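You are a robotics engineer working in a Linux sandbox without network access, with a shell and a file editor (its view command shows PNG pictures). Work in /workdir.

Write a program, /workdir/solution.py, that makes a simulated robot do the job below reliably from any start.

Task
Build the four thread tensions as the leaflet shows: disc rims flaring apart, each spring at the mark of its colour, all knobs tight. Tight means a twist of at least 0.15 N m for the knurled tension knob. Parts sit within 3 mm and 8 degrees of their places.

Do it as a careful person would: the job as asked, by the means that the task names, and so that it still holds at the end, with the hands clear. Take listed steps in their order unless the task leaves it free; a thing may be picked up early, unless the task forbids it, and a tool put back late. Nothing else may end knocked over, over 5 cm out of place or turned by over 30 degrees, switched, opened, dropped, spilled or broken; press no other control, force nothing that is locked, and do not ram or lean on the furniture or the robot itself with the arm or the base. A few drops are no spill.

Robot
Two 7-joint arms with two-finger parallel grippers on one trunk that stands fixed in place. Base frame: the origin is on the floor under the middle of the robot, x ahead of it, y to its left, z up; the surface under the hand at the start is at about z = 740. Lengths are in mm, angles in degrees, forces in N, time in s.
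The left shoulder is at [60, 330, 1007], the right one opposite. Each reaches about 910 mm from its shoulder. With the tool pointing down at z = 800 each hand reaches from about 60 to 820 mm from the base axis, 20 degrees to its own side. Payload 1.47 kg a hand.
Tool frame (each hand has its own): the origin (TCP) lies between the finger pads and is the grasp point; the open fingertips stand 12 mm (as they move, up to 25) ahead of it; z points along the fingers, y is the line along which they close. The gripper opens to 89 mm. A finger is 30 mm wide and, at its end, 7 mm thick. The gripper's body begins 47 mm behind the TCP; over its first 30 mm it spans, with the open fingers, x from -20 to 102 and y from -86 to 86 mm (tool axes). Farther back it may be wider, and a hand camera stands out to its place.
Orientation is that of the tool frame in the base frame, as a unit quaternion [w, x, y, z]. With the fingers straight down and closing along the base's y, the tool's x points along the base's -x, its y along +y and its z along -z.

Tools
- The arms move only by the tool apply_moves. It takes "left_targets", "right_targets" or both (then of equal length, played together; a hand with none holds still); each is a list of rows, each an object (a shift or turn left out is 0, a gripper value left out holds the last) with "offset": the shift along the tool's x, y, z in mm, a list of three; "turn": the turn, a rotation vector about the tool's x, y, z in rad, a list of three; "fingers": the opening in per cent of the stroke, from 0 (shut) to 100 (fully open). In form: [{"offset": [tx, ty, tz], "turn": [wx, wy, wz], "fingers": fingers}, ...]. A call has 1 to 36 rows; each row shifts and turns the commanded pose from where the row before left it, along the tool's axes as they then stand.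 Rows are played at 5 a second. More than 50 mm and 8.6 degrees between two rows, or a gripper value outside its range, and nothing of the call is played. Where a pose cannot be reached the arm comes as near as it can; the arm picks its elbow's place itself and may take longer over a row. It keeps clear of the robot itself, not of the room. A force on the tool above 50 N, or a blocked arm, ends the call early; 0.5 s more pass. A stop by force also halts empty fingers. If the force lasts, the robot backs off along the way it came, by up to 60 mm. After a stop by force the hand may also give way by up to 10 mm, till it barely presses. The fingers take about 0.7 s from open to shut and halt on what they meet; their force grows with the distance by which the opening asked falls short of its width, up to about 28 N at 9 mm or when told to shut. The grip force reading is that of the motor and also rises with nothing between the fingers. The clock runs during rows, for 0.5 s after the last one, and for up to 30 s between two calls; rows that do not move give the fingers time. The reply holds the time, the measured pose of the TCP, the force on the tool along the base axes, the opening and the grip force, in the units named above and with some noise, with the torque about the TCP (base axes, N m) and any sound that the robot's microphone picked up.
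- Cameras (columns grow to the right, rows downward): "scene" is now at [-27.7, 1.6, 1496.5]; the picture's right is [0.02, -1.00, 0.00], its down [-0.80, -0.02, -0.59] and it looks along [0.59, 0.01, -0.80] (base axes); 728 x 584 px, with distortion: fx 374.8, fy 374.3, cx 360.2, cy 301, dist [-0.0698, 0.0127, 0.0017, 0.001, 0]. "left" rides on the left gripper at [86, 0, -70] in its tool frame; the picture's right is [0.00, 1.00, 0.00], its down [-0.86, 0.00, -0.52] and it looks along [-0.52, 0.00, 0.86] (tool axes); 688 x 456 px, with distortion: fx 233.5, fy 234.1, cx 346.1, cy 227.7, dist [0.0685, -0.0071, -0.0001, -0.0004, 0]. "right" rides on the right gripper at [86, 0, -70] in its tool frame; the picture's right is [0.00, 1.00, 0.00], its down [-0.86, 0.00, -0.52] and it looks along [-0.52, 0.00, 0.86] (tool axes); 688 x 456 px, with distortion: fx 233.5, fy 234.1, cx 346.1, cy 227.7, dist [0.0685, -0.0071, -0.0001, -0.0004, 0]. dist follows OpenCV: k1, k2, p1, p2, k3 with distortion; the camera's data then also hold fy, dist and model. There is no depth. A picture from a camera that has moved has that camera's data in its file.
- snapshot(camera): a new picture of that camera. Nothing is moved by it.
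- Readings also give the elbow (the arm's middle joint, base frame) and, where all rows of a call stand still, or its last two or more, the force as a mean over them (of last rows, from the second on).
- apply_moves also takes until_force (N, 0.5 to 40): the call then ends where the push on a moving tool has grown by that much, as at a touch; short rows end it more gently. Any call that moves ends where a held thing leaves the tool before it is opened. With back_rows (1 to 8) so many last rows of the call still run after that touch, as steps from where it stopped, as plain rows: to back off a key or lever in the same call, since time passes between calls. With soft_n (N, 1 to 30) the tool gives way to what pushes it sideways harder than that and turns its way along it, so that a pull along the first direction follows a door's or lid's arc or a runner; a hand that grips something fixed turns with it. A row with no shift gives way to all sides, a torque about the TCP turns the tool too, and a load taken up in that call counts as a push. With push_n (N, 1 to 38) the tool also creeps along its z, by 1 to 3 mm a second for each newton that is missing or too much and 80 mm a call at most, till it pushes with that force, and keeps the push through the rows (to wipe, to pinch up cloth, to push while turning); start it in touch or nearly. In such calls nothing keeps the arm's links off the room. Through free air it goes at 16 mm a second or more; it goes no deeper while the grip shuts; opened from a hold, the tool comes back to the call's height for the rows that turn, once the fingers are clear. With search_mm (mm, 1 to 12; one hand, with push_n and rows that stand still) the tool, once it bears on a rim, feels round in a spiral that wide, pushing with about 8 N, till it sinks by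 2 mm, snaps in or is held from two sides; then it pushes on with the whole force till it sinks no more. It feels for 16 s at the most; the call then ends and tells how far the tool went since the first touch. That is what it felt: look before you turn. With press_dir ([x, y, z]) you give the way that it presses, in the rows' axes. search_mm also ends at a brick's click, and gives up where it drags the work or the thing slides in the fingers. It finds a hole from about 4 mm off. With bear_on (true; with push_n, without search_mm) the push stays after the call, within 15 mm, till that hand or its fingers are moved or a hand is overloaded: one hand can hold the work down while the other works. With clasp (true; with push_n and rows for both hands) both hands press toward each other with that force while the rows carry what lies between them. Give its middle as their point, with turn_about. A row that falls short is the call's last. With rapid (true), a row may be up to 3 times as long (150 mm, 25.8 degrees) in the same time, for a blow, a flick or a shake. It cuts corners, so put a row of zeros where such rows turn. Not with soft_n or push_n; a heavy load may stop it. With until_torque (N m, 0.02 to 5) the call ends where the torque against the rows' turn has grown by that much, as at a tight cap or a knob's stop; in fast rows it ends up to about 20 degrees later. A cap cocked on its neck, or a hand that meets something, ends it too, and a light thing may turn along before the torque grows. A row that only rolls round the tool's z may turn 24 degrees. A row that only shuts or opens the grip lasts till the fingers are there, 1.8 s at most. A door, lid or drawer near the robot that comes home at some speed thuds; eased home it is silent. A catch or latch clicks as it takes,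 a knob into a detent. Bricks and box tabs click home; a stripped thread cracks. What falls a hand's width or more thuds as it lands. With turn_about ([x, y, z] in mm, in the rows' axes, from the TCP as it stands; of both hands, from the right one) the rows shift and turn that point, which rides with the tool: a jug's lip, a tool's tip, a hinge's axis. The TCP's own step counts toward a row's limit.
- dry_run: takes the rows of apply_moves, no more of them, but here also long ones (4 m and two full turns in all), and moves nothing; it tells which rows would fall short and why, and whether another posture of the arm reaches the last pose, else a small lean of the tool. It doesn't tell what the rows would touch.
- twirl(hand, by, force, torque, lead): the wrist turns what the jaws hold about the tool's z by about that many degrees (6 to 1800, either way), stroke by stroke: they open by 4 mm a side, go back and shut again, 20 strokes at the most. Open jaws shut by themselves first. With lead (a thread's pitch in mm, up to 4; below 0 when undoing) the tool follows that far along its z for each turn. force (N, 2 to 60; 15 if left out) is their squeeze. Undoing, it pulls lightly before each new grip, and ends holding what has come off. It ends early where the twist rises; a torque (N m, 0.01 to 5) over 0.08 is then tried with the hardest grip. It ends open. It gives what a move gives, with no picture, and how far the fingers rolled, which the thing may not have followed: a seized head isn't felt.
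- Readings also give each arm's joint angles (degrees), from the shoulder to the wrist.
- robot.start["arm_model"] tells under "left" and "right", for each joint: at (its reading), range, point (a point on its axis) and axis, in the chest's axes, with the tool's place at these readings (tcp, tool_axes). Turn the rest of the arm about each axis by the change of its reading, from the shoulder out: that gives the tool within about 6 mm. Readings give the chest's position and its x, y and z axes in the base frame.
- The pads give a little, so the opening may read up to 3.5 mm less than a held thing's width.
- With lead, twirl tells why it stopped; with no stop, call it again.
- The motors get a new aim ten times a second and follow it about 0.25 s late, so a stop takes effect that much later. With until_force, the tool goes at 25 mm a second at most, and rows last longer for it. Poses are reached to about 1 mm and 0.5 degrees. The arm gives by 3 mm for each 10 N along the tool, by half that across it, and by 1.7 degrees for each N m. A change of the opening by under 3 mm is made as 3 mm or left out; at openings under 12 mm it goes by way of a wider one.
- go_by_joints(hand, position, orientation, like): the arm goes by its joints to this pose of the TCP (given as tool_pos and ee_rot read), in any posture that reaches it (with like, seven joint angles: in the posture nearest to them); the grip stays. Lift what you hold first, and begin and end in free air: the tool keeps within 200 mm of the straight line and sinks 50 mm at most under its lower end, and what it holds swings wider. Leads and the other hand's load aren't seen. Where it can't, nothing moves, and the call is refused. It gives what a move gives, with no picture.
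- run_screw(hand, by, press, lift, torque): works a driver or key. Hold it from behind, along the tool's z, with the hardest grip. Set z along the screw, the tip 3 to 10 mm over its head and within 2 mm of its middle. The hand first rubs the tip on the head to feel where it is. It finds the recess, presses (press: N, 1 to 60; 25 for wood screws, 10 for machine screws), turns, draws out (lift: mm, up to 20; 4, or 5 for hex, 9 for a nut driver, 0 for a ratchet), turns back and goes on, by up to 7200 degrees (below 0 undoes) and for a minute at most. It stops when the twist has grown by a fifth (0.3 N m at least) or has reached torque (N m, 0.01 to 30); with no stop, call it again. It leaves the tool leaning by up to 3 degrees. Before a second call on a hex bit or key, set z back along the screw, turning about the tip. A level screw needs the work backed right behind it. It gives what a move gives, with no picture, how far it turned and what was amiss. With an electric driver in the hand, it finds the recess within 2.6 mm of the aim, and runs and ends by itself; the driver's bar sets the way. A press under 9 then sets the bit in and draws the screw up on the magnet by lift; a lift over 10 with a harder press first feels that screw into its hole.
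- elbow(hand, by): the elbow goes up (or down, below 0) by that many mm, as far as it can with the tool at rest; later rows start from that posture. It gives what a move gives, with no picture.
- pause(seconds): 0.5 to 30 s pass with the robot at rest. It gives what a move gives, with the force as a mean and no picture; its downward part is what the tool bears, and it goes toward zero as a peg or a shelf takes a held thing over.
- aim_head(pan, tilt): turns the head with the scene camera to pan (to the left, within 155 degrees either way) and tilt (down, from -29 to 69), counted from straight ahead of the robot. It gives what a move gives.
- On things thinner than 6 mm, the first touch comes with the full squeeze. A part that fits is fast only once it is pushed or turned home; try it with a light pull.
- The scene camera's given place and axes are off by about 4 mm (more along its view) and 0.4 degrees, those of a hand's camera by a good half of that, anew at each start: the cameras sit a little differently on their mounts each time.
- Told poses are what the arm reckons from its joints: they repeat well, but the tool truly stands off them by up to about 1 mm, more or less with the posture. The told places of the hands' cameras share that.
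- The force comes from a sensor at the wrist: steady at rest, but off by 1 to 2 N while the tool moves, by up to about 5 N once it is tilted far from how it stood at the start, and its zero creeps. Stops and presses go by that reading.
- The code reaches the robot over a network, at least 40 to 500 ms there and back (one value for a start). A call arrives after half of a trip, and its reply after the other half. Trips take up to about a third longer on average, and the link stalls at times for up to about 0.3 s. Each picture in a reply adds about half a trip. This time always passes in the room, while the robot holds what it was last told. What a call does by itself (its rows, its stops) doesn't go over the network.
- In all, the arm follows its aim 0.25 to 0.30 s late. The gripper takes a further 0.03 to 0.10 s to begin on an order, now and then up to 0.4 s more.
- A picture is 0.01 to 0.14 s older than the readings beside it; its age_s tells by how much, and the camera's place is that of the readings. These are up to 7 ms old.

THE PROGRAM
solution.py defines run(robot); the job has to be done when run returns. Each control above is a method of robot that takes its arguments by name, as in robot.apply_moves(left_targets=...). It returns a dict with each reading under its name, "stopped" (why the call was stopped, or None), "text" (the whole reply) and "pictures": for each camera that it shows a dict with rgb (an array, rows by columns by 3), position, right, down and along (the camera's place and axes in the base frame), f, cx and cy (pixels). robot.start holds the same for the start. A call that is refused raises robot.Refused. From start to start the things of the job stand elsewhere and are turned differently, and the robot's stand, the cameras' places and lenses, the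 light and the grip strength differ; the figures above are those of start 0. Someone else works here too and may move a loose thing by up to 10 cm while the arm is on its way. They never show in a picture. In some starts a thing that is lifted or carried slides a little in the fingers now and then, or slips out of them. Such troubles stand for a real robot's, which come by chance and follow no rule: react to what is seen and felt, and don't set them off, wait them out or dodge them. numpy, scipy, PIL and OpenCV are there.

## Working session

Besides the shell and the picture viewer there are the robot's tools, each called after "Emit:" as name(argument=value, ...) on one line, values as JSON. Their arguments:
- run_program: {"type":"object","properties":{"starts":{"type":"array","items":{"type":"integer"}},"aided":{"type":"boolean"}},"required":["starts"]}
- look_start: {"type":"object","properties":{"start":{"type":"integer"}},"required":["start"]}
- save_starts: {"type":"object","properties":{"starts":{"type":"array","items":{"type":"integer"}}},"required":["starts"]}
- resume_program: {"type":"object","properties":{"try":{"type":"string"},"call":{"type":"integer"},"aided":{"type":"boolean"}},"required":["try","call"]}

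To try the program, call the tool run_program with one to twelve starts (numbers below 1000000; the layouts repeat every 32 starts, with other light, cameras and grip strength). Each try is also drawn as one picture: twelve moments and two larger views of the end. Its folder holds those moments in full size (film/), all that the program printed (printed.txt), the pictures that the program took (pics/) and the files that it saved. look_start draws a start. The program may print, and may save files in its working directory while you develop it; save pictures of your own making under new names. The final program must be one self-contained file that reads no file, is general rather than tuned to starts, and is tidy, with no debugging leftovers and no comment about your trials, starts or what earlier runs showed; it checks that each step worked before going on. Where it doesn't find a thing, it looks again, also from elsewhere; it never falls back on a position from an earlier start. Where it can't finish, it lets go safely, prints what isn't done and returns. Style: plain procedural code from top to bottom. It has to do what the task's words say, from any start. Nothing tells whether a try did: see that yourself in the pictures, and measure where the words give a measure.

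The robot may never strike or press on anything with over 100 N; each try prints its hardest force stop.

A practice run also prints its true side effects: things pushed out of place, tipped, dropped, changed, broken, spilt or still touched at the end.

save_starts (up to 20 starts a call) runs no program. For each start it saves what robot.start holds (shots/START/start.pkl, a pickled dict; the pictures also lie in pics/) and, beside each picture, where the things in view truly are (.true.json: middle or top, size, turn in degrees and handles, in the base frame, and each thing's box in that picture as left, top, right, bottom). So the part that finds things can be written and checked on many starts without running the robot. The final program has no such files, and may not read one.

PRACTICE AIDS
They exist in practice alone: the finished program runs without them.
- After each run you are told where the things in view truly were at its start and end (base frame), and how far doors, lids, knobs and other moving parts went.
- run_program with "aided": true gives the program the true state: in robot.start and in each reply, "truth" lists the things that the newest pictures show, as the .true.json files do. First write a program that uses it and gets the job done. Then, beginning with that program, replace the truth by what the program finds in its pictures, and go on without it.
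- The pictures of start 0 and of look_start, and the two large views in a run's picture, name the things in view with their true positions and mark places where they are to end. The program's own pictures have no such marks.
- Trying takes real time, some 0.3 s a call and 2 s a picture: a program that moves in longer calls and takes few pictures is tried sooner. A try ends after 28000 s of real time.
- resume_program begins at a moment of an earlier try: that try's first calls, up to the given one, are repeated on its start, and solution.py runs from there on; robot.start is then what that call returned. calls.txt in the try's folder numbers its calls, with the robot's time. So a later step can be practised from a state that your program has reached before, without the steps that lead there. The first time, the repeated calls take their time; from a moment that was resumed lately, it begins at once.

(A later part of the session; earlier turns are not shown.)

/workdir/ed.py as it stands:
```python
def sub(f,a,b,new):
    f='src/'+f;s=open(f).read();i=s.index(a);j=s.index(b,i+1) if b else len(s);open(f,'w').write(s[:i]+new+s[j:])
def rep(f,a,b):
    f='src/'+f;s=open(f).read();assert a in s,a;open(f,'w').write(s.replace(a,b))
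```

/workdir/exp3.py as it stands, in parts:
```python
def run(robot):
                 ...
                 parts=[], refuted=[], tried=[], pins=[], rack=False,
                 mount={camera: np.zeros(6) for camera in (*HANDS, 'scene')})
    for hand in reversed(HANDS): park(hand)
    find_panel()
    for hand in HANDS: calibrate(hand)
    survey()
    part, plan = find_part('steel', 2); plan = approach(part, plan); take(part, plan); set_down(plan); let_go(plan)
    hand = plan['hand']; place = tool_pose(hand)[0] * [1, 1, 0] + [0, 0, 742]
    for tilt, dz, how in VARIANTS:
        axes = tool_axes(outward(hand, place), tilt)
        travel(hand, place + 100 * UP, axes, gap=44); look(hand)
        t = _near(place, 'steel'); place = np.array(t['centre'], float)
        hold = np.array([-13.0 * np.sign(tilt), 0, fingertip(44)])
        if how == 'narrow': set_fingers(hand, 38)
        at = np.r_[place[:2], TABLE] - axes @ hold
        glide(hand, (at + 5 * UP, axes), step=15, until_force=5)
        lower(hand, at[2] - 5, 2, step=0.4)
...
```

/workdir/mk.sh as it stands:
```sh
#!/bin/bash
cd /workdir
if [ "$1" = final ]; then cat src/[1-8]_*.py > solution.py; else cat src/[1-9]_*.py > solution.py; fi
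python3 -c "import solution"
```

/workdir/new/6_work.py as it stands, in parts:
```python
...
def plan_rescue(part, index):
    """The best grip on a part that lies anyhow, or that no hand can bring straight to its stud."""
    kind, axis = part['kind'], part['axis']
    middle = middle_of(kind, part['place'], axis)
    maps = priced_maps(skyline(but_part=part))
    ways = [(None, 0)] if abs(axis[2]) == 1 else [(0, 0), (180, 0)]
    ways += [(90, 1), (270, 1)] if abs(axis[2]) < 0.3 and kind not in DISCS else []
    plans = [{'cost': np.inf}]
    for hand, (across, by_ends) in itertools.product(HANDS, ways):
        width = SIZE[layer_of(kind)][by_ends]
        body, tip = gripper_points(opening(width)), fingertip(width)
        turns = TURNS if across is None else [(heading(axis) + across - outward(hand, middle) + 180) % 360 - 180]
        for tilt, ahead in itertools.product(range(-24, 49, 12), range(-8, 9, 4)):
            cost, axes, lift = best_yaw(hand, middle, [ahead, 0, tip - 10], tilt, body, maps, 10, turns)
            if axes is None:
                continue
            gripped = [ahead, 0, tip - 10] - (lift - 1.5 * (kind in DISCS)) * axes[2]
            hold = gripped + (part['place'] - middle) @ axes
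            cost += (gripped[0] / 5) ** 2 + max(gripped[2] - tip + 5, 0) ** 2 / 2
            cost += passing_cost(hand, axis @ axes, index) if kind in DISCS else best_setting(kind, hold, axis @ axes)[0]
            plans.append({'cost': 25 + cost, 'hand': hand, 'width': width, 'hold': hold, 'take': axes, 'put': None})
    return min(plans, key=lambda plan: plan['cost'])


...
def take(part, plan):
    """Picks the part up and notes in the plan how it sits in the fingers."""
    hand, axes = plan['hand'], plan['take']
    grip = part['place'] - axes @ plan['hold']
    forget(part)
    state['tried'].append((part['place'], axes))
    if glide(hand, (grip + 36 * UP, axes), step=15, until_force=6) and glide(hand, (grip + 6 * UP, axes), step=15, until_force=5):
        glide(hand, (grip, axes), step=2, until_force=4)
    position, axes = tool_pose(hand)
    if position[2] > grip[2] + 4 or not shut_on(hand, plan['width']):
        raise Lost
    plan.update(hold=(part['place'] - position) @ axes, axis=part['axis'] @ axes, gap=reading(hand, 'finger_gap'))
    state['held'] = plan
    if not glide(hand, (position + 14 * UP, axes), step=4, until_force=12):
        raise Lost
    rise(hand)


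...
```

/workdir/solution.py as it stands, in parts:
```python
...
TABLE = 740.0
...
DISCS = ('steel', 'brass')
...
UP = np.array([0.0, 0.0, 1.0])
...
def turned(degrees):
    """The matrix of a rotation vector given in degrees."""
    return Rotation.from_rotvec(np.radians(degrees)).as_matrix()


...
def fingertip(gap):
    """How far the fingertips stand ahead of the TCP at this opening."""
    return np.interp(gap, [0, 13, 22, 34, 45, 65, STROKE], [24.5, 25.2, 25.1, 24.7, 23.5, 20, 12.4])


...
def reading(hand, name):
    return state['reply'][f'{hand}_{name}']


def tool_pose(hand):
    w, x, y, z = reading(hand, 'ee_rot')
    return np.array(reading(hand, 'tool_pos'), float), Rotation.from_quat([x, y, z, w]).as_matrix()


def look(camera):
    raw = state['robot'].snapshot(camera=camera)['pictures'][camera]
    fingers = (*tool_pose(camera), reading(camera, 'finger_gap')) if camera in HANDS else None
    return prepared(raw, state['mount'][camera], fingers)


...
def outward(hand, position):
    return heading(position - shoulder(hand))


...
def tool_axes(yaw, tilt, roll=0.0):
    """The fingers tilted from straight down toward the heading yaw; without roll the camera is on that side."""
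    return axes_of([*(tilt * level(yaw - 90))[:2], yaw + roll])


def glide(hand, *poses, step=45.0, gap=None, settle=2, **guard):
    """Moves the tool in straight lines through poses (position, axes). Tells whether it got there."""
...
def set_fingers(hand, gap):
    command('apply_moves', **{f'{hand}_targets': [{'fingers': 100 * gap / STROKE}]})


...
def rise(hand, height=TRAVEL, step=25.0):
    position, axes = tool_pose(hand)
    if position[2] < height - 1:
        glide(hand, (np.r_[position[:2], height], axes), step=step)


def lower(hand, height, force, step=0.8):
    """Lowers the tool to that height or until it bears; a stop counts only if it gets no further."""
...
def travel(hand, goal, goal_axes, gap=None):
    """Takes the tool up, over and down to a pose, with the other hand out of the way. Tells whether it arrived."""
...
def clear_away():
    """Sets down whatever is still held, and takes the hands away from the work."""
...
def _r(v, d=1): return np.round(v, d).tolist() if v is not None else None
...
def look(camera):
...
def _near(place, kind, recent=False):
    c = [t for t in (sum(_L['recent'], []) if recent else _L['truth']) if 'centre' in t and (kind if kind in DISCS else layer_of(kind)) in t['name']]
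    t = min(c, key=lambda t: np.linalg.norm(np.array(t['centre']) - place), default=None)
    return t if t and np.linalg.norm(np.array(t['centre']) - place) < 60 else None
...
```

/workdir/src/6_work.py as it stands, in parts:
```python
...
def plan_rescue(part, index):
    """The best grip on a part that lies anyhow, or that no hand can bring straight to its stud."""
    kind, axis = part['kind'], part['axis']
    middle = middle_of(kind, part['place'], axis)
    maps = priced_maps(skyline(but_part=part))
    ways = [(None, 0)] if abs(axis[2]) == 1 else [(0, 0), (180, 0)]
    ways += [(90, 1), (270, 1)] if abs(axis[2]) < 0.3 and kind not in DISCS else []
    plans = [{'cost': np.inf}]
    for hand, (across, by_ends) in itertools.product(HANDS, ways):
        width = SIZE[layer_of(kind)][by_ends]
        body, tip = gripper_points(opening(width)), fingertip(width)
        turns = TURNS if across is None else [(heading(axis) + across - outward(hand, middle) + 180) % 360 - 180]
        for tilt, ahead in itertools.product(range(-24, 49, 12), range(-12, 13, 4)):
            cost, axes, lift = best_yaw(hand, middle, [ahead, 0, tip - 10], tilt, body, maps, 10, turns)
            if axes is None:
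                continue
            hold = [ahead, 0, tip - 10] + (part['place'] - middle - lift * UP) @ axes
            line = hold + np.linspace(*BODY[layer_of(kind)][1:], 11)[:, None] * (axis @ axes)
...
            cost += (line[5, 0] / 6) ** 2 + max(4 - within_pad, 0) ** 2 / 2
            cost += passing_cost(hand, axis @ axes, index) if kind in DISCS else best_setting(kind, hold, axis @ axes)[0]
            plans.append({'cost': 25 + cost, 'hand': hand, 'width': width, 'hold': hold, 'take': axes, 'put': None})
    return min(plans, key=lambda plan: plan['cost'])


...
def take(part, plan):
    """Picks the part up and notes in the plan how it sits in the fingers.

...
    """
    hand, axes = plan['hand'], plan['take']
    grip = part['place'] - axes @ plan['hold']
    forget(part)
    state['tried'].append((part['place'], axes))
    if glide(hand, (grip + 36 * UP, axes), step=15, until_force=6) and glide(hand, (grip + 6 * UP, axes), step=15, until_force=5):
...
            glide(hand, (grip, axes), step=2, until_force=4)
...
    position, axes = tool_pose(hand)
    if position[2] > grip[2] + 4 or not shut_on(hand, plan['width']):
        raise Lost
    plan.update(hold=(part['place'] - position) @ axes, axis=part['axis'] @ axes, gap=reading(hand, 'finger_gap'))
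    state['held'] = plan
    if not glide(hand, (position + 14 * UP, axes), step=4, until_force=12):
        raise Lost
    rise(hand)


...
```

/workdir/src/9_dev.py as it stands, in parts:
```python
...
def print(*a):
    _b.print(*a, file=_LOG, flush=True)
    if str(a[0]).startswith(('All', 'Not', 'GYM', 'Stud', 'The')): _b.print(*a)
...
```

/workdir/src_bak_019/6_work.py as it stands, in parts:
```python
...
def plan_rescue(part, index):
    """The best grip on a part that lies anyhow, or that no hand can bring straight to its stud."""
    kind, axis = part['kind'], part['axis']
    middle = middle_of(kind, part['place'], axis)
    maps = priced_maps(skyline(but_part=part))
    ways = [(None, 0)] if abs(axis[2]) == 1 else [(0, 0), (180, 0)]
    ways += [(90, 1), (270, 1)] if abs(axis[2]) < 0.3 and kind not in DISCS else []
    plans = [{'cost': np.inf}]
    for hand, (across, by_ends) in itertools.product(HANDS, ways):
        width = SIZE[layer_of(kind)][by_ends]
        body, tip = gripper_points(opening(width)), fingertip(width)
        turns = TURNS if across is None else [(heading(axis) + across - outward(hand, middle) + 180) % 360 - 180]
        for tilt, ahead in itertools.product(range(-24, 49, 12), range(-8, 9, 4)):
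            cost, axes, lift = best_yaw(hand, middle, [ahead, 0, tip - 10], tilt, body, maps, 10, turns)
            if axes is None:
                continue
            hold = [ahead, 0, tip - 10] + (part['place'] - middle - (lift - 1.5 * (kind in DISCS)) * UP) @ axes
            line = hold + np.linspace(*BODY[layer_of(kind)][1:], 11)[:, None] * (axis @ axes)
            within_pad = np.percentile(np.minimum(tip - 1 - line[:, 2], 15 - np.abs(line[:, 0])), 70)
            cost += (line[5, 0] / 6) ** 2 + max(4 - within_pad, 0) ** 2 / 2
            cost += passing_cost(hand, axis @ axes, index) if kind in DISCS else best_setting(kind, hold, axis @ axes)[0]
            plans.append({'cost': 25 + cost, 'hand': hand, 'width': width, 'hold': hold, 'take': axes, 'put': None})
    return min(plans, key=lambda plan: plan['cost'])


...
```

Emit:
run_program(starts=[3], aided=true)

```text
start 3: the program ran to its end; ended at 614 s after 358 calls; force stops 0; side effects: none; picture: runs/021_start3/film.png
truly, at the start (base frame, mm): spacer bush middle [525.0, 182.0, 748.0], turned 88.0 degrees; steel tension disc middle [686.0, 37.0, 778.0], turned -88.0 degrees; brass tension disc middle [750.0, 40.0, 778.0], turned -88.0 degrees; tension spring middle [740.0, 105.0, 752.0], turned 99.0 degrees; spacer bush middle [512.0, -150.0, 748.0], turned 110.0 degrees; steel tension disc middle [689.0, -27.0, 778.0], turned -88.0 degrees; brass tension disc middle [752.0, -24.0, 778.0], turned -88.0 degrees; tension spring middle [684.0, 103.0, 752.0], turned 2.0 degrees; spacer bush middle [569.0, 143.0, 748.0], turned -71.0 degrees; steel tension disc middle [691.0, -90.0, 778.0], turned -88.0 degrees; brass tension disc middle [755.0, -88.0, 778.0], turned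 -88.0 degrees; tension spring middle [745.0, 162.0, 752.0], turned 171.0 degrees; spacer bush middle [706.0, 192.0, 748.0], turned 10.0 degrees; steel tension disc middle [693.0, -154.0, 778.0], turned -88.0 degrees; brass tension disc middle [757.0, -152.0, 778.0], turned -88.0 degrees; tension spring middle [621.0, 159.0, 752.0], turned 87.0 degrees
truly, at the end (base frame, mm): spacer bush middle [525.0, 182.0, 748.0], turned 88.0 degrees; steel tension disc middle [686.0, 37.0, 778.0], turned -88.0 degrees; brass tension disc middle [750.0, 40.0, 778.0], turned -88.0 degrees; tension spring middle [740.0, 105.0, 752.0], turned 99.0 degrees; spacer bush middle [512.0, -150.0, 748.0], turned 110.0 degrees; steel tension disc middle [689.0, -27.0, 778.0], turned -88.0 degrees; brass tension disc middle [752.0, -24.0, 778.0], turned -88.0 degrees; tension spring middle [684.0, 103.0, 752.0], turned 2.0 degrees; spacer bush middle [569.0, 143.0, 748.0], turned -71.0 degrees; steel tension disc middle [691.0, -90.0, 778.0], turned -88.0 degrees; brass tension disc middle [755.0, -88.0, 778.0], turned -88.0 degrees; tension spring middle [745.0, 162.0, 752.0], turned 171.0 degrees; spacer bush middle [706.0, 192.0, 748.0], turned 10.0 degrees; steel tension disc middle [387.0, 30.0, 742.0], turned -50.0 degrees; brass tension disc middle [757.0, -152.0, 778.0], turned -88.0 degrees; tension spring middle [621.0, 159.0, 752.0], turned 87.0 degrees
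V 0 1.5 plain tilt 0 touch -0.0 f 0.2 -0.6 0.3 z 4.4 gap 25.2 25.2 no
V 0 1 plain tilt 0 touch 0.1 f 0.3 -0.2 -0.3 z 1.3 gap 32.9 32.9 OK
V 0 0.5 plain tilt 0 touch 0.2 f -0.1 -0.2 2.4 z 1.2 gap 32.9 32.9 OK
V 0 0 plain tilt 0 touch 0.2 f 0.2 0.2 2.3 z 1.3 gap 32.9 32.9 OK
V 0 -1 plain tilt 0 touch 0.4 f 0.2 2.3 3.7 z 1.1 gap 32.9 32.9 OK
V 0 -2 plain tilt 0 touch 0.2 f -0.1 4.4 5.6 z 1.4 gap 32.9 32.9 OK
V 0 1 narrow tilt 0 touch 0.9 f -0.4 -0.4 4.1 z 4.5 gap 24.7 24.7 no
V 0 0 narrow tilt 0 touch 0.9 f 0.1 -0.3 2.0 z 1.4 gap 32.9 32.9 OK
V 0 -1 narrow tilt 0 touch 1.0 f 0.0 2.0 2.4 z 1.2 gap 32.9 32.9 OK
V 0 1 slow tilt 0 touch 0.4 f -0.1 -0.7 2.1 z 2.9 gap 31.2 31.2 no
V 0 0 slow tilt 0 touch 0.1 f 0.3 -0.5 2.0 z 1.4 gap 32.9 32.9 OK
V 0 -1 slow tilt 0 touch 0.3 f 0.0 1.8 3.6 z 1.3 gap 32.9 32.9 OK
V 0 0 push tilt 0 touch 0.2 f 0.1 -0.6 7.5 z 0.9 gap 32.9 32.9 OK
V 0 0 soft tilt 0 touch 0.1 f 0.1 -0.2 2.4 z 1.3 gap 32.9 32.9 OK
V 0 -1 soft tilt 0 touch 0.2 f 0.3 2.3 4.9 z 1.2 gap 32.9 32.9 OK
V 6 0.7 plain tilt 0 touch 0.6 f -0.1 -0.8 5.3 z 5.1 gap 28.1 24.5 no
V 6 0 plain tilt 0 touch 0.4 f -0.2 -0.4 2.1 z 1.7 gap 33.1 33.1 OK
V 6 -1.5 plain tilt 0 touch 0.6 f -0.3 1.0 4.7 z 1.4 gap 32.9 32.9 OK
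V 20 0.7 plain tilt 0 touch 0.8 f -0.6 -1.3 -1.1 z 1.8 gap 32.9 32.9 OK
V 20 0 plain tilt 0 touch 0.7 f -0.7 -0.9 0.6 z 5.5 gap 24.7 24.7 no
V 20 -1.5 plain tilt 0 touch 0.8 f -1.1 1.5 4.2 z 1.7 gap 33.1 33.1 OK
```

```bash
cd /workdir && python3 - <<'E'
exec(open('ed.py').read())
rep('6_work.py',"(part['place'] - middle - (lift - 1.5 * (kind in DISCS)) * UP) @ axes","(part['place'] - middle - lift * UP) @ axes")
rep('6_work.py',"""            within_pad = np.percentile(np.minimum(tip - 1 - line[:, 2], 15 - np.abs(line[:, 0])), 70)
""","""            within_pad = np.percentile(np.minimum(tip - line[:, 2], 15 - np.abs(line[:, 0])), 70)
""")
rep('6_work.py',"range(-8, 9, 4)):","range(-12, 13, 4)):")
rep('6_work.py','''    """Picks the part up and notes in the plan how it sits in the fingers."""
''','''    """Picks the part up and notes in the plan how it sits in the fingers.

    The thin rim of a disc that lies on something is caught only with the fingertips pressed lightly on that.
    """
''')
rep('6_work.py',"""        glide(hand, (grip, axes), step=2, until_force=4)
""","""        if plan['put'] is not None or plan['kind'] not in DISCS:
            glide(hand, (grip, axes), step=2, until_force=4)
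        elif not lower(hand, grip[2] - 5, 2, step=0.4):
            glide(hand, (tool_pose(hand)[0] - 1.5 * UP, axes), step=1)
""")
E
./mk.sh; (cat gym.py; echo "GYM_ORDER=[0]*3+[1,2,3]*3; GYM_DROP=DISCS") >> solution.py; python3 -c "import solution"
```

```text
(no output)
```

Emit:
run_program(starts=[29,4,9], aided=true)

```text
start 29: the program ran to its end; ended at 5711 s after 2470 calls; force stops 0; side effects: none; picture: runs/022_start29/film.png
truly, at the start (base frame, mm): spacer bush middle [435.0, -77.0, 748.0], turned -21.0 degrees; steel tension disc middle [646.0, -33.0, 778.0], turned -88.0 degrees; brass tension disc middle [710.0, -30.0, 778.0], turned -88.0 degrees; tension spring middle [667.0, 127.0, 752.0], turned -49.0 degrees; spacer bush middle [368.0, 49.0, 748.0], turned 15.0 degrees; steel tension disc middle [649.0, -97.0, 778.0], turned -88.0 degrees; brass tension disc middle [713.0, -94.0, 778.0], turned -88.0 degrees; tension spring middle [620.0, 55.0, 752.0], turned -49.0 degrees; spacer bush middle [349.0, 226.0, 748.0], turned -136.0 degrees; steel tension disc middle [652.0, -161.0, 778.0], turned -88.0 degrees; brass tension disc middle [716.0, -158.0, 778.0], turned -88.0 degrees; tension spring middle [572.0, 75.0, 752.0], turned -84.0 degrees; spacer bush middle [394.0, -24.0, 748.0], turned -149.0 degrees; steel tension disc middle [654.0, -225.0, 778.0], turned -88.0 degrees; brass tension disc middle [718.0, -222.0, 778.0], turned -88.0 degrees; tension spring middle [497.0, 121.0, 752.0], turned 90.0 degrees
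truly, at the end (base frame, mm): spacer bush middle [540.0, -198.0, 766.0], turned -10.0 degrees; steel tension disc middle [540.0, -12.0, 776.0], turned -77.0 degrees; brass tension disc middle [540.0, -12.0, 780.0], turned -94.0 degrees; tension spring middle [667.0, 127.0, 752.0], turned -49.0 degrees; steel tension disc middle [540.0, -74.0, 776.0], turned 26.0 degrees; brass tension disc middle [606.0, -86.0, 742.0], turned -167.0 degrees; tension spring middle [620.0, 55.0, 752.0], turned -49.0 degrees; steel tension disc middle [609.0, -149.0, 742.0], turned 61.0 degrees; brass tension disc middle [540.0, -74.0, 780.0], turned 140.0 degrees; tension spring middle [572.0, 75.0, 752.0], turned -84.0 degrees; spacer bush middle [540.0, -12.0, 766.0], turned -135.0 degrees; steel tension disc middle [540.0, -136.0, 776.0], turned -50.0 degrees; brass tension disc middle [759.0, -240.0, 742.0], turned -122.0 degrees; tension spring middle [497.0, 121.0, 752.0], turned 90.0 degrees; knurled tension knob middle [422.0, -214.0, 750.0], turned 56.0 degrees; knurled tension knob middle [527.0, -356.0, 750.0], turned 177.0 degrees
fingers; looking for it.
The steel part is not in the fingers; looking for it.
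The steel part is not in the fingers; looking for it.
The steel part is not in the fingers; looking for it.
The steel part is not in the fingers; looking for it.
The steel part is not in the fingers; looking for it.
The steel part is not in the fingers; looking for it.
The steel part is not in the fingers; looking for it.
The steel part is not in the fingers; looking for it.
The steel part is not in the fingers; looking for it.
The steel part is not in the fingers; looking for it.
The steel part is not in the fingers; looking for it.
The steel part is not in the fingers; looking for it.
The steel part is not in the fingers; looking for it.
The steel part is not in the fingers; looking for it.
The steel part is not in the fingers; looking for it.
GYM failed [3148] 3 steel no steel could be put on the blue stud
The brass part is not in the fingers; looking for it.
The brass part is not in the fingers; looking for it.
The brass part is not in the fingers; looking for it.
The brass part is not in the fingers; looking for it.
The brass part is not in the fingers; looking for it.
The brass part is not in the fingers; looking for it.
The brass part is not in the fingers; looking for it.
The brass part is not in the fingers; looking for it.
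The brass part is not in the fingers; looking for it.
The brass part is not in the fingers; looking for it.
The brass part is not in the fingers; looking for it.
The brass part is not in the fingers; looking for it.
The brass part is not in the fingers; looking for it.
The brass part is not in the fingers; looking for it.
The brass part is not in the fingers; looking for it.
The brass part is not in the fingers; looking for it.
The brass part is not in the fingers; looking for it.
The brass part is not in the fingers; looking for it.
The brass part is not in the fingers; looking for it.
The brass part is not in the fingers; looking for it.
The brass part is not in the fingers; looking for it.
The brass part is not in the fingers; looking for it.
The brass part is not in the fingers; looking for it.
The brass part is not in the fingers; looking for it.
The brass part is not in the fingers; looking for it.
The brass part is not in the fingers; looking for it.
The brass part is not in the fingers; looking for it.
GYM failed [5697] 2 brass no brass could be put on the red stud
GYM bush46 steel139 brass238 bush72 bush49 bush116 steel230 steel302 brass824

start 4: the program ran to its end; ended at 5599 s after 2436 calls; force stops 0; side effects: none; picture: runs/022_start4/film.png
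truly, at the start (base frame, mm): spacer bush middle [721.0, 419.0, 748.0], turned -168.0 degrees; steel tension disc middle [673.0, 164.0, 778.0], turned -94.0 degrees; brass tension disc middle [737.0, 160.0, 778.0], turned -94.0 degrees; tension spring middle [667.0, 268.0, 752.0], turned -164.0 degrees; spacer bush middle [458.0, 37.0, 748.0], turned -165.0 degrees; steel tension disc middle [669.0, 100.0, 778.0], turned -94.0 degrees; brass tension disc middle [733.0, 96.0, 778.0], turned -94.0 degrees; tension spring middle [622.0, 260.0, 752.0], turned -20.0 degrees; spacer bush middle [330.0, 241.0, 748.0], turned 10.0 degrees; steel tension disc middle [665.0, 36.0, 778.0], turned -94.0 degrees; brass tension disc middle [729.0, 32.0, 778.0], turned -94.0 degrees; tension spring middle [739.0, 306.0, 752.0], turned -108.0 degrees; spacer bush middle [379.0, 159.0, 748.0], turned -91.0 degrees; steel tension disc middle [661.0, -28.0, 778.0], turned -94.0 degrees; brass tension disc middle [725.0, -32.0, 778.0], turned -94.0 degrees; tension spring middle [590.0, 307.0, 752.0], turned 36.0 degrees
truly, at the end (base frame, mm): steel tension disc middle [540.0, 2.0, 776.0], turned 22.0 degrees; brass tension disc middle [539.0, 2.0, 780.0], turned -168.0 degrees; tension spring middle [667.0, 268.0, 752.0], turned -164.0 degrees; brass tension disc middle [540.0, 188.0, 780.0], turned -78.0 degrees; tension spring middle [622.0, 260.0, 752.0], turned -20.0 degrees; steel tension disc middle [540.0, 126.0, 776.0], turned -66.0 degrees; brass tension disc middle [540.0, 126.0, 780.0], turned -50.0 degrees; tension spring middle [739.0, 306.0, 752.0], turned -108.0 degrees; steel tension disc middle [540.0, 64.0, 776.0], turned -149.0 degrees; brass tension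 disc middle [540.0, 64.0, 780.0], turned -127.0 degrees; tension spring middle [590.0, 307.0, 752.0], turned 36.0 degrees; knurled tension knob middle [586.0, -95.0, 750.0], turned 59.0 degrees; knurled tension knob middle [376.0, -150.0, 750.0], turned 173.0 degrees; knurled tension knob middle [457.0, -181.0, 750.0], turned -94.0 degrees; knurled tension knob middle [525.0, -148.0, 750.0], turned 11.0 degrees; chain divider middle [520.0, 450.0, 755.0], turned -98.0 degrees
The steel part is not in the fingers; looking for it.
The steel part is not in the fingers; looking for it.
The brass part is not in the fingers; looking for it.
The brass part is not in the fingers; looking for it.
The brass part is not in the fingers; looking for it.
The brass part is not in the fingers; looking for it.
The brass part is not in the fingers; looking for it.
The brass part is not in the fingers; looking for it.
The brass part is not in the fingers; looking for it.
The brass part is not in the fingers; looking for it.
The brass part is not in the fingers; looking for it.
The brass part is not in the fingers; looking for it.
The brass part is not in the fingers; looking for it.
The brass part is not in the fingers; looking for it.
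The brass part is not in the fingers; looking for it.
The brass part is not in the fingers; looking for it.
The brass part is not in the fingers; looking for it.
The brass part is not in the fingers; looking for it.
The brass part is not in the fingers; looking for it.
The steel part is not in the fingers; looking for it.
The steel part is not in the fingers; looking for it.
The steel part is not in the fingers; looking for it.
The steel part is not in the fingers; looking for it.
The steel part is not in the fingers; looking for it.
The steel part is not in the fingers; looking for it.
The steel part is not in the fingers; looking for it.
The steel part is not in the fingers; looking for it.
The steel part is not in the fingers; looking for it.
The steel part is not in the fingers; looking for it.
The steel part is not in the fingers; looking for it.
The steel part is not in the fingers; looking for it.
The steel part is not in the fingers; looking for it.
The steel part is not in the fingers; looking for it.
The steel part is not in the fingers; looking for it.
The steel part is not in the fingers; looking for it.
The steel part is not in the fingers; looking for it.
The steel part is not in the fingers; looking for it.
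The steel part is not in the fingers; looking for it.
The steel part is not in the fingers; looking for it.
The steel part is not in the fingers; looking for it.
The brass part is not in the fingers; looking for it.
The brass part is not in the fingers; looking for it.
The brass part is not in the fingers; looking for it.
GYM bush48 steel211 brass1507 bush53 bush62 bush57 steel150 steel351 steel2236 brass162 brass181 brass475

start 9: the program ran to its end; ended at 4040 s after 1789 calls; force stops 0; side effects: none; picture: runs/022_start9/film.png
truly, at the start (base frame, mm): spacer bush middle [709.0, 257.0, 748.0], turned -106.0 degrees; steel tension disc middle [633.0, -21.0, 778.0], turned -87.0 degrees; brass tension disc middle [697.0, -18.0, 778.0], turned -87.0 degrees; tension spring middle [630.0, 114.0, 752.0], turned -118.0 degrees; spacer bush middle [448.0, -37.0, 748.0], turned -42.0 degrees; steel tension disc middle [636.0, -85.0, 778.0], turned -87.0 degrees; brass tension disc middle [700.0, -82.0, 778.0], turned -87.0 degrees; tension spring middle [513.0, 157.0, 752.0], turned -45.0 degrees; spacer bush middle [577.0, 122.0, 748.0], turned -50.0 degrees; steel tension disc middle [638.0, -149.0, 778.0], turned -87.0 degrees; brass tension disc middle [702.0, -146.0, 778.0], turned -87.0 degrees; tension spring middle [645.0, 196.0, 752.0], turned -128.0 degrees; spacer bush middle [785.0, 198.0, 748.0], turned 133.0 degrees; steel tension disc middle [641.0, -213.0, 778.0], turned -87.0 degrees; brass tension disc middle [705.0, -210.0, 778.0], turned -87.0 degrees; tension spring middle [686.0, 103.0, 752.0], turned 146.0 degrees
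truly, at the end (base frame, mm): spacer bush middle [540.0, -74.0, 766.0], turned -123.0 degrees; brass tension disc middle [540.0, -73.0, 780.0], turned -115.0 degrees; tension spring middle [630.0, 114.0, 752.0], turned -118.0 degrees; spacer bush middle [540.0, -12.0, 766.0], turned -34.0 degrees; steel tension disc middle [540.0, -73.0, 776.0], turned -38.0 degrees; brass tension disc middle [540.0, -198.0, 780.0], turned -93.0 degrees; tension spring middle [513.0, 157.0, 752.0], turned -45.0 degrees; spacer bush middle [540.0, -198.0, 766.0], turned -78.0 degrees; steel tension disc middle [540.0, -12.0, 776.0], turned -109.0 degrees; brass tension disc middle [540.0, -12.0, 780.0], turned -83.0 degrees; tension spring middle [645.0, 196.0, 752.0], turned -128.0 degrees; steel tension disc middle [540.0, -198.0, 776.0], turned -73.0 degrees; brass tension disc middle [540.0, -136.0, 780.0], turned 13.0 degrees; tension spring middle [686.0, 103.0, 752.0], turned 146.0 degrees; knurled tension knob middle [376.0, -307.0, 750.0], turned 16.0 degrees; knurled tension knob middle [424.0, -377.0, 750.0], turned -30.0 degrees
The steel part is not in the fingers; looking for it.
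The steel part is not in the fingers; looking for it.
The brass part is not in the fingers; looking for it.
The brass part is not in the fingers; looking for it.
The brass part is not in the fingers; looking for it.
The brass part is not in the fingers; looking for it.
The brass part is not in the fingers; looking for it.
The brass part is not in the fingers; looking for it.
The brass part is not in the fingers; looking for it.
The brass part is not in the fingers; looking for it.
The brass part is not in the fingers; looking for it.
The brass part is not in the fingers; looking for it.
The brass part is not in the fingers; looking for it.
The brass part is not in the fingers; looking for it.
The brass part is not in the fingers; looking for it.
The brass part is not in the fingers; looking for it.
The brass part is not in the fingers; looking for it.
The steel part is not in the fingers; looking for it.
The steel part is not in the fingers; looking for it.
The steel part is not in the fingers; looking for it.
The brass part is not in the fingers; looking for it.
The brass part is not in the fingers; looking for it.
The brass part is not in the fingers; looking for it.
The brass part is not in the fingers; looking for it.
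The brass part is not in the fingers; looking for it.
The brass part is not in the fingers; looking for it.
The brass part is not in the fingers; looking for it.
The brass part is not in the fingers; looking for it.
GYM bush47 steel268 brass1378 bush58 bush60 bush48 steel211 steel187 steel153 brass393 brass404 brass725
```

```bash
cd /workdir && cat > rs.py <<'E'
import re,sys
for r in sys.argv[1:]:
    print('##',r); cur=None; last=''
    def flush():
        if cur: print(cur)
    for l in open(f'runs/{r}/log.txt'):
        m=re.search(r"choose (\w+) (\d) \(\[(.*?)\], 'lean', (\d+), '(\w)\w+', 'tilt', (-?\d+), 'cost', ([\d.]+).*'yaws', \[(-?[\d]+)",l)
        if m:
            flush(); cur=None
            if 'RESCUE' in l: cur=f"{m[1][0]}{m[2]} {','.join(str(round(float(x))) for x in m[3].split(','))} L{m[4]}/{last} {m[5]} t{m[6]} c{float(m[7]):.0f} y{m[8]}:"
        q=re.search(r'strays p\d+ \[.*?\] 30 .*?T\[.*?\] (\d+)',l)
        if q: last=q[1]
        if cur:
            if (q:=re.search(r'stop apply_moves (\d) .*?\[[-\d.]+, [-\d.]+, ([\d.]+)\]',l)) and ' take' not in cur: cur+=f' s{q[1]}@{q[2]}'
            if (q:=re.search(r'SHUT ([\d.]+)',l)): cur+=f' shut{q[1]}'
            if l.startswith('  take'): cur+=' take'
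            if 'held thing' in l: cur+=' left'
            if 'hand_over' in l: cur+=' H'
            if 'DROP' in l: cur+=' DROP'
            if 'thread' in l and 'hold' not in l: cur+=' '+l.split()[1]
            if 'set_down' in l: cur+=' setdown'
    flush()
E
python3 rs.py 022_start29 022_start4 022_start9 | awk '{k=$1 substr($2,1,2); if(k==p){n++; if(n>4 && $0 !~ /take/) next} else n=0; p=k; print}' | cut -c1-110
```

```text
## 022_start29
b0 612,-51,751 L154/157 r t-12 c47 y-1: take left
b3 628,460,740 L0/180 l t24 c51 y-32:
s1 672,-55,754 L180/180 r t0 c36 y-6: s2@773.6 s2@773.6 take H True
s2 595,-145,745 L16/13 r t-12 c67 y-2: s2@768.9 s2@768.6 left
s2 595,-142,745 L17/13 r t0 c68 y-5: s2@769.9 s2@769.9 shut22.9
s2 606,-188,740 L0/0 r t0 c34 y-0: s2@763.9 s2@763.9 take True
s3 596,-140,745 L16/13 r t-12 c36 y-8: s2@767.6 s2@767.5 left shut24.7
s3 598,-136,744 L15/12 r t-12 c46 y-4: s2@766.8 s2@766.7 left shut24.7
s3 601,-130,744 L15/12 r t24 c41 y-9: s2@772.0 s2@772.0 left shut27.3
s3 604,-130,740 L0/0 r t0 c67 y5: s2@769.5 s2@769.5
s3 604,-130,740 L0/0 r t0 c71 y5: s2@767.5 s2@767.4 shut25.2
s3 604,-130,740 L0/0 r t0 c75 y5: s2@765.4 s2@765.3 shut25.5
s3 605,-131,740 L0/0 r t0 c54 y5: s2@764.7 s2@764.0 left shut25.2
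s3 607,-135,740 L0/0 r t0 c95 y5: s2@764.1 s2@764.1 take DROP
b1 625,-76,754 L180/180 r t0 c40 y-21: s2@773.8 s2@773.8 shut22.9
b1 626,-76,754 L180/180 r t0 c41 y-6: s2@773.9 s2@773.9 left shut19.5
b1 627,-78,754 L180/180 r t0 c40 y9: s2@774.0 s2@774.0 left shut24.7
b1 628,-82,754 L180/180 r t0 c38 y-36: s2@773.8 s2@773.8 shut25.2
b1 627,-81,754 L180/180 r t0 c40 y-51: s2@773.8 s2@773.8 left
b1 617,-84,752 L163/164 r t24 c45 y-4: s2@772.3 s2@772.1 shut29.1
b1 619,-85,752 L161/163 r t12 c42 y-2: s2@771.6 s2@771.6 shut25.5
b1 620,-87,753 L161/162 r t0 c44 y-4: s2@773.9 s2@773.9 take H True
b2 762,-237,748 L166/169 r t24 c39 y-5: s2@772.8 s2@772.4 shut24.7
b2 762,-237,744 L180/180 r t36 c100 y8: s2@775.6
b2 763,-237,744 L180/180 r t36 c100 y-7: s2@775.1 s2@773.0 s2@772.2 shut25.2
b2 763,-237,744 L180/180 r t36 c104 y8: s2@768.3 s2@768.4 shut25.5
b2 763,-238,744 L180/180 r t36 c104 y-8: s2@768.3 s2@768.2 shut24.7
## 022_start4
s0 630,180,744 L180/180 r t36 c53 y12: s2@769.5 s2@769.5 take left
b0 702,106,754 L180/180 l t0 c59 y-4: s2@773.4 s2@773.4 shut27.3
b0 704,108,754 L180/180 l t0 c60 y-19: s2@773.8 s2@773.8 shut27.3
b0 704,108,754 L180/180 l t0 c64 y-19: s2@773.3 s2@773.3 shut26.7
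b0 705,109,754 L180/180 l t0 c64 y11: s2@773.3 s2@773.3 shut27.3
b0 705,109,754 L180/180 l t0 c64 y-4: s2@773.4 s2@773.4 left shut25.5
b0 710,119,754 L180/180 l t0 c81 y-18: s2@773.5 s2@773.5 shut27.3
b0 710,118,754 L180/180 l t0 c81 y-33: s2@773.5 s2@773.5 shut27.5
b0 711,118,754 L180/180 l t0 c70 y-63: s2@773.6 s2@773.6 shut26.7
b0 712,118,754 L180/180 l t0 c84 y-33: s2@773.6 s2@773.6 shut26.7
b0 712,119,754 L180/180 l t0 c72 y-78: s2@773.5 s2@773.5 shut26.7
b0 713,118,754 L180/180 l t0 c69 y-48: s2@773.4 s2@773.4 take
s2 693,16,754 L180/180 l t12 c47 y-11: s2@776.2 s2@776.1 shut26.4
s2 694,15,754 L180/180 r t12 c50 y14: s2@776.1 s2@776.1 take DROP
s2 687,24,754 L180/180 l t0 c38 y-26: s2@773.5 s2@773.5 take H True
s3 320,78,740 L0/0 r t0 c30 y57: s2@763.9 s2@763.9 shut24.4
s3 322,77,740 L0/0 r t0 c30 y42: s2@763.9 s2@763.9 shut26.7
s3 323,77,740 L0/0 r t0 c30 y72: s2@764.0 s2@764.0 shut26.7
s3 323,78,740 L0/0 r t0 c31 y27: s2@764.0 s2@764.0 shut27.5
s3 323,78,740 L0/0 r t0 c31 y87: s2@764.9 s2@763.9 s2@763.9 shut27.3
s3 322,77,740 L0/0 l t0 c33 y256: s2@763.8 s2@763.8 take DROP
s3 464,23,740 L0/0 l t0 c38 y-52: s2@763.7 s2@763.7 shut26.7
s3 465,23,740 L0/0 r t0 c38 y56: s2@763.9 s2@763.9 shut27.3
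s3 465,23,740 L0/0 r t0 c40 y146: s2@764.0 s2@764.0 shut27.3
s3 466,24,740 L0/0 l t0 c41 y218: s2@763.7 s2@763.7 shut27.3
s3 466,24,740 L0/0 l t12 c42 y-7: s2@766.7 s2@766.6 shut27.3
s3 474,32,740 L0/0 l t0 c45 y9: s2@763.5 s2@763.5 take True
b1 659,69,750 L0/0 l t0 c29 y-84: s2@773.3 s2@773.3 take True
b2 704,-11,750 L0/0 l t12 c34 y-28: s2@776.0 s2@776.0 take True
b3 303,45,740 L0/0 r t0 c27 y57: s2@764.0 s2@764.0 take DROP
b3 505,-5,758 L0/0 r t0 c27 y6: s2@781.8 s2@781.8 take True
## 022_start9
s0 561,-56,758 L0/0 r t0 c34 y59: s2@781.9 s2@781.9 left
s0 600,-89,751 L180/167 r t12 c36 y9: s2@772.6 s2@772.5 take H True
b0 666,-211,754 L180/180 r t0 c39 y11: s2@774.2 s2@774.2 left shut25.6
b0 666,-211,754 L180/180 r t0 c40 y-4: s2@774.0 s2@774.0 shut25.6
b0 666,-211,754 L180/180 r t0 c42 y11: s2@774.0 s2@774.0 left shut24.8
b0 667,-210,754 L180/180 r t12 c43 y11: s2@776.7 s2@776.7 left shut21.2
b0 668,-210,754 L180/180 r t0 c44 y-4: s2@774.0 s2@774.0 left shut26.4
b0 670,-206,754 L180/180 r t0 c43 y27: s2@773.9 s2@773.9 shut23.6
b0 672,-208,754 L180/180 r t0 c43 y-19: s2@774.1 s2@774.1 left shut24.8
b0 673,-205,754 L180/180 r t12 c45 y-3: s2@776.5 s2@776.5 left shut24.8
b0 674,-204,754 L180/180 r t0 c46 y12: s2@774.1 s2@774.1 left shut25.2
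b0 674,-203,754 L180/180 r t0 c47 y-18: s2@774.0 s2@774.1 shut24.0
b0 680,-209,754 L180/180 r t12 c46 y-19: s2@776.5 s2@776.4 take left
s1 630,-125,754 L180/180 r t0 c35 y-55: s2@773.9 s2@773.9 take H True
s2 611,-43,754 L180/180 r t0 c34 y13: s2@773.9 s2@773.9 take H True
s3 597,-207,745 L16/12 r t-12 c32 y1: s2@768.2 s2@768.2 take True
b1 746,6,744 L180/180 r t24 c53 y11: s2@774.2 s2@774.0
b1 746,6,744 L180/180 r t24 c55 y26: s2@773.4 s2@772.3 s2@771.2 s2@770.7 left
b1 747,4,744 L180/180 l t24 c55 y-10: s2@768.0 s2@768.0 left
b2 418,262,740 L0/0 l t0 c28 y-26: s2@764.2 s2@764.2 take DROP
b2 426,281,740 L0/0 l t0 c27 y22: s2@764.3 s2@764.3 take True
b3 803,220,744 L180/180 l t24 c53 y-8: s2@768.0 s2@768.0 shut26.0
b3 803,221,744 L180/180 l t24 c54 y-23: s2@768.3 s2@768.2 take DROP
b3 602,-128,746 L25/27 r t24 c31 y-1: s2@769.5 s2@769.5 shut25.6
b3 602,-126,746 L25/26 r t24 c35 y-1: s2@769.1 s2@769.1 take True
```

```bash
cd /workdir && python3 - <<'E'
s=open('exp3.py').read()
i=s.index("    for tilt, dz, how in VARIANTS")
s=s[:i]+'''    for roll, push in VARIANTS:
        axes = tool_axes(outward(hand, place), 0)
        axes = turned(axes[:, 0] * roll) @ axes
        travel(hand, place + 100 * UP, axes, gap=44); look(hand)
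        t = _near(place, 'steel'); place = np.array(t['centre'], float)
        at = np.r_[place[:2], TABLE] - axes @ [0, 0, fingertip(44)] + axes[:, 1] * 1.0
        glide(hand, (at + 5 * UP, axes), step=15, until_force=5)
        q0 = np.array(reading(hand, 'wrist_torque')) @ axes
        lower(hand, at[2] - 5, 2, step=0.4)
        p, R = tool_pose(hand)
        glide(hand, (p - push * UP, axes), step=1)
        f1 = reading(hand, 'ft_force'); q1 = np.array(reading(hand, 'wrist_torque')) @ axes
        set_fingers(hand, 25)
        g1 = reading(hand, 'finger_gap'); f2 = reading(hand, 'ft_force'); p2 = tool_pose(hand)[0]
        glide(hand, (p + 12 * UP, axes), step=3)
        g2 = reading(hand, 'finger_gap')
        _b.print('V', roll, push, 'touch', _r(p[2] - at[2]), 'roll', _r(np.degrees(R[2, 1]), 2), 'f', f1[2], f2[2], 'q', _r(q1 - q0, 2)[:2], 'gap', g1, g2, 'OK' if g2 > 32 else 'no')
        if g2 > 32: glide(hand, (p + 1.5 * UP, axes), step=3)
        set_fingers(hand, 44); rise(hand, 800)
    clear_away()
VARIANTS = [(r, d) for d in (1.5, 4, 7) for r in (-1.5, -1, -0.5, 0, 0.5, 1, 1.5)]
'''
open('exp3.py','w').write(s)
E
./mk.sh; cat exp3.py >> solution.py; python3 -c "import solution"
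```

```text
(no output)
```

Emit:
run_program(starts=[4], aided=true)

```text
start 4: the program ran to its end; ended at 682 s after 339 calls; force stops 2, the hardest at 50 N; side effects: none; picture: runs/023_start4/film.png
truly, at the start (base frame, mm): spacer bush middle [721.0, 419.0, 748.0], turned -168.0 degrees; steel tension disc middle [673.0, 164.0, 778.0], turned -94.0 degrees; brass tension disc middle [737.0, 160.0, 778.0], turned -94.0 degrees; tension spring middle [667.0, 268.0, 752.0], turned -164.0 degrees; spacer bush middle [458.0, 37.0, 748.0], turned -165.0 degrees; steel tension disc middle [669.0, 100.0, 778.0], turned -94.0 degrees; brass tension disc middle [733.0, 96.0, 778.0], turned -94.0 degrees; tension spring middle [622.0, 260.0, 752.0], turned -20.0 degrees; spacer bush middle [330.0, 241.0, 748.0], turned 10.0 degrees; steel tension disc middle [665.0, 36.0, 778.0], turned -94.0 degrees; brass tension disc middle [729.0, 32.0, 778.0], turned -94.0 degrees; tension spring middle [739.0, 306.0, 752.0], turned -108.0 degrees; spacer bush middle [379.0, 159.0, 748.0], turned -91.0 degrees; steel tension disc middle [661.0, -28.0, 778.0], turned -94.0 degrees; brass tension disc middle [725.0, -32.0, 778.0], turned -94.0 degrees; tension spring middle [590.0, 307.0, 752.0], turned 36.0 degrees
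truly, at the end (base frame, mm): spacer bush middle [721.0, 419.0, 748.0], turned -168.0 degrees; steel tension disc middle [673.0, 164.0, 778.0], turned -94.0 degrees; brass tension disc middle [737.0, 160.0, 778.0], turned -94.0 degrees; tension spring middle [667.0, 268.0, 752.0], turned -164.0 degrees; spacer bush middle [458.0, 37.0, 748.0], turned -165.0 degrees; steel tension disc middle [430.0, -22.0, 742.0], turned -84.0 degrees; brass tension disc middle [733.0, 96.0, 778.0], turned -94.0 degrees; tension spring middle [622.0, 260.0, 752.0], turned -20.0 degrees; spacer bush middle [330.0, 241.0, 748.0], turned 10.0 degrees; steel tension disc middle [665.0, 36.0, 778.0], turned -94.0 degrees; brass tension disc middle [729.0, 32.0, 778.0], turned -94.0 degrees; tension spring middle [739.0, 306.0, 752.0], turned -108.0 degrees; spacer bush middle [379.0, 159.0, 748.0], turned -91.0 degrees; steel tension disc middle [661.0, -28.0, 778.0], turned -94.0 degrees; brass tension disc middle [725.0, -32.0, 778.0], turned -94.0 degrees; tension spring middle [590.0, 307.0, 752.0], turned 36.0 degrees
V -1.5 1.5 touch 1.0 roll 1.59 f 2.2 2.0 q [0.07, -0.02] gap 25.2 25.2 no
V -1 1.5 touch 0.6 roll 0.81 f 2.9 0.6 q [0.02, -0.07] gap 24.4 24.4 no
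V -0.5 1.5 touch 0.6 roll 0.56 f 3.8 1.6 q [0.09, 0.03] gap 24.9 24.9 no
V 0 1.5 touch 0.4 roll -0.2 f 2.7 0.2 q [0.06, -0.13] gap 24.9 24.9 no
V 0.5 1.5 touch 0.6 roll -0.63 f 1.9 9.0 q [-0.04, 0.05] gap 26.4 24.9 no
V 1 1.5 touch 0.6 roll -1.08 f 2.8 3.7 q [-0.08, -0.11] gap 25.2 24.9 no
V 1.5 1.5 touch 0.6 roll -1.07 f 2.3 8.4 q [-0.04, 0.02] gap 27.3 24.9 no
V -1.5 4 touch 0.8 roll 1.38 f 7.6 2.2 q [0.21, -0.01] gap 25.5 25.5 no
V -1 4 touch 0.6 roll 0.92 f 5.9 10.9 q [0.13, 0.0] gap 29.6 25.2 no
V -0.5 4 touch 0.5 roll 0.39 f 8.9 11.4 q [0.14, -0.09] gap 29.9 25.2 no
V 0 4 touch 0.1 roll -0.02 f 8.8 13.6 q [-0.08, -0.11] gap 30.4 24.9 no
V 0.5 4 touch 0.5 roll -0.57 f 8.7 1.6 q [-0.08, -0.08] gap 25.5 25.2 no
V 1 4 touch 0.6 roll -1.05 f 8.5 3.3 q [-0.26, -0.12] gap 25.2 25.2 no
V 1.5 4 touch 1.0 roll -1.74 f 7.3 2.1 q [-0.15, -0.05] gap 25.2 24.9 no
V -1.5 7 touch 0.9 roll 1.45 f 12.7 8.6 q [0.2, -0.22] gap 17.7 24.9 no
V -1 7 touch 0.7 roll 0.92 f 13.1 15.0 q [0.2, -0.03] gap 32.5 25.2 no
V -0.5 7 touch 0.3 roll 0.62 f 13.9 15.3 q [-0.05, -0.18] gap 32.5 24.4 no
V 0 7 touch 0.2 roll -0.11 f 15.4 15.5 q [0.03, -0.11] gap 32.5 25.2 no
V 0.5 7 touch 0.5 roll -0.62 f 15.5 15.7 q [-0.02, -0.17] gap 32.5 24.9 no
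V 1 7 touch 0.8 roll -1.09 f 13.0 6.2 q [-0.17, -0.1] gap 22.3 24.9 no
V 1.5 7 touch 0.6 roll -1.09 f 12.5 8.1 q [-0.35, -0.08] gap 27.5 24.9 no
```

```bash
cd /workdir && python3 - <<'E'
s=open('exp3.py').read()
s=s.replace("for roll, push in VARIANTS:","for off, ask in VARIANTS:\n        roll, push = 0, 1.5")
s=s.replace("axes[:, 1] * 1.0","axes[:, 1] * off")
s=s.replace("        set_fingers(hand, 25)\n","        for a in ask: set_fingers(hand, a)\n")
s=s.replace("_b.print('V', roll, push,","_b.print('V', off, ask, reading(hand, 'gripper_force'), 'z', look(hand) and _near(place, 'steel')['centre'][2],")
s=s.replace(", 'roll', _r(np.degrees(R[2, 1]), 2)","").replace(", 'q', _r(q1 - q0, 2)[:2]","").replace(", 'OK' if g2 > 32 else 'no'","")
s=s[:s.index("VARIANTS = ")]+"VARIANTS = [(o, a) for o in (0, 1, -1) for a in ([25], [31], [32.3], [33], [33.5], [36.2, 33], [34.3, 25])]\n"
open('exp3.py','w').write(s)
E
./mk.sh; cat exp3.py >> solution.py; python3 -c "import solution"
```

```text
(no output)
```

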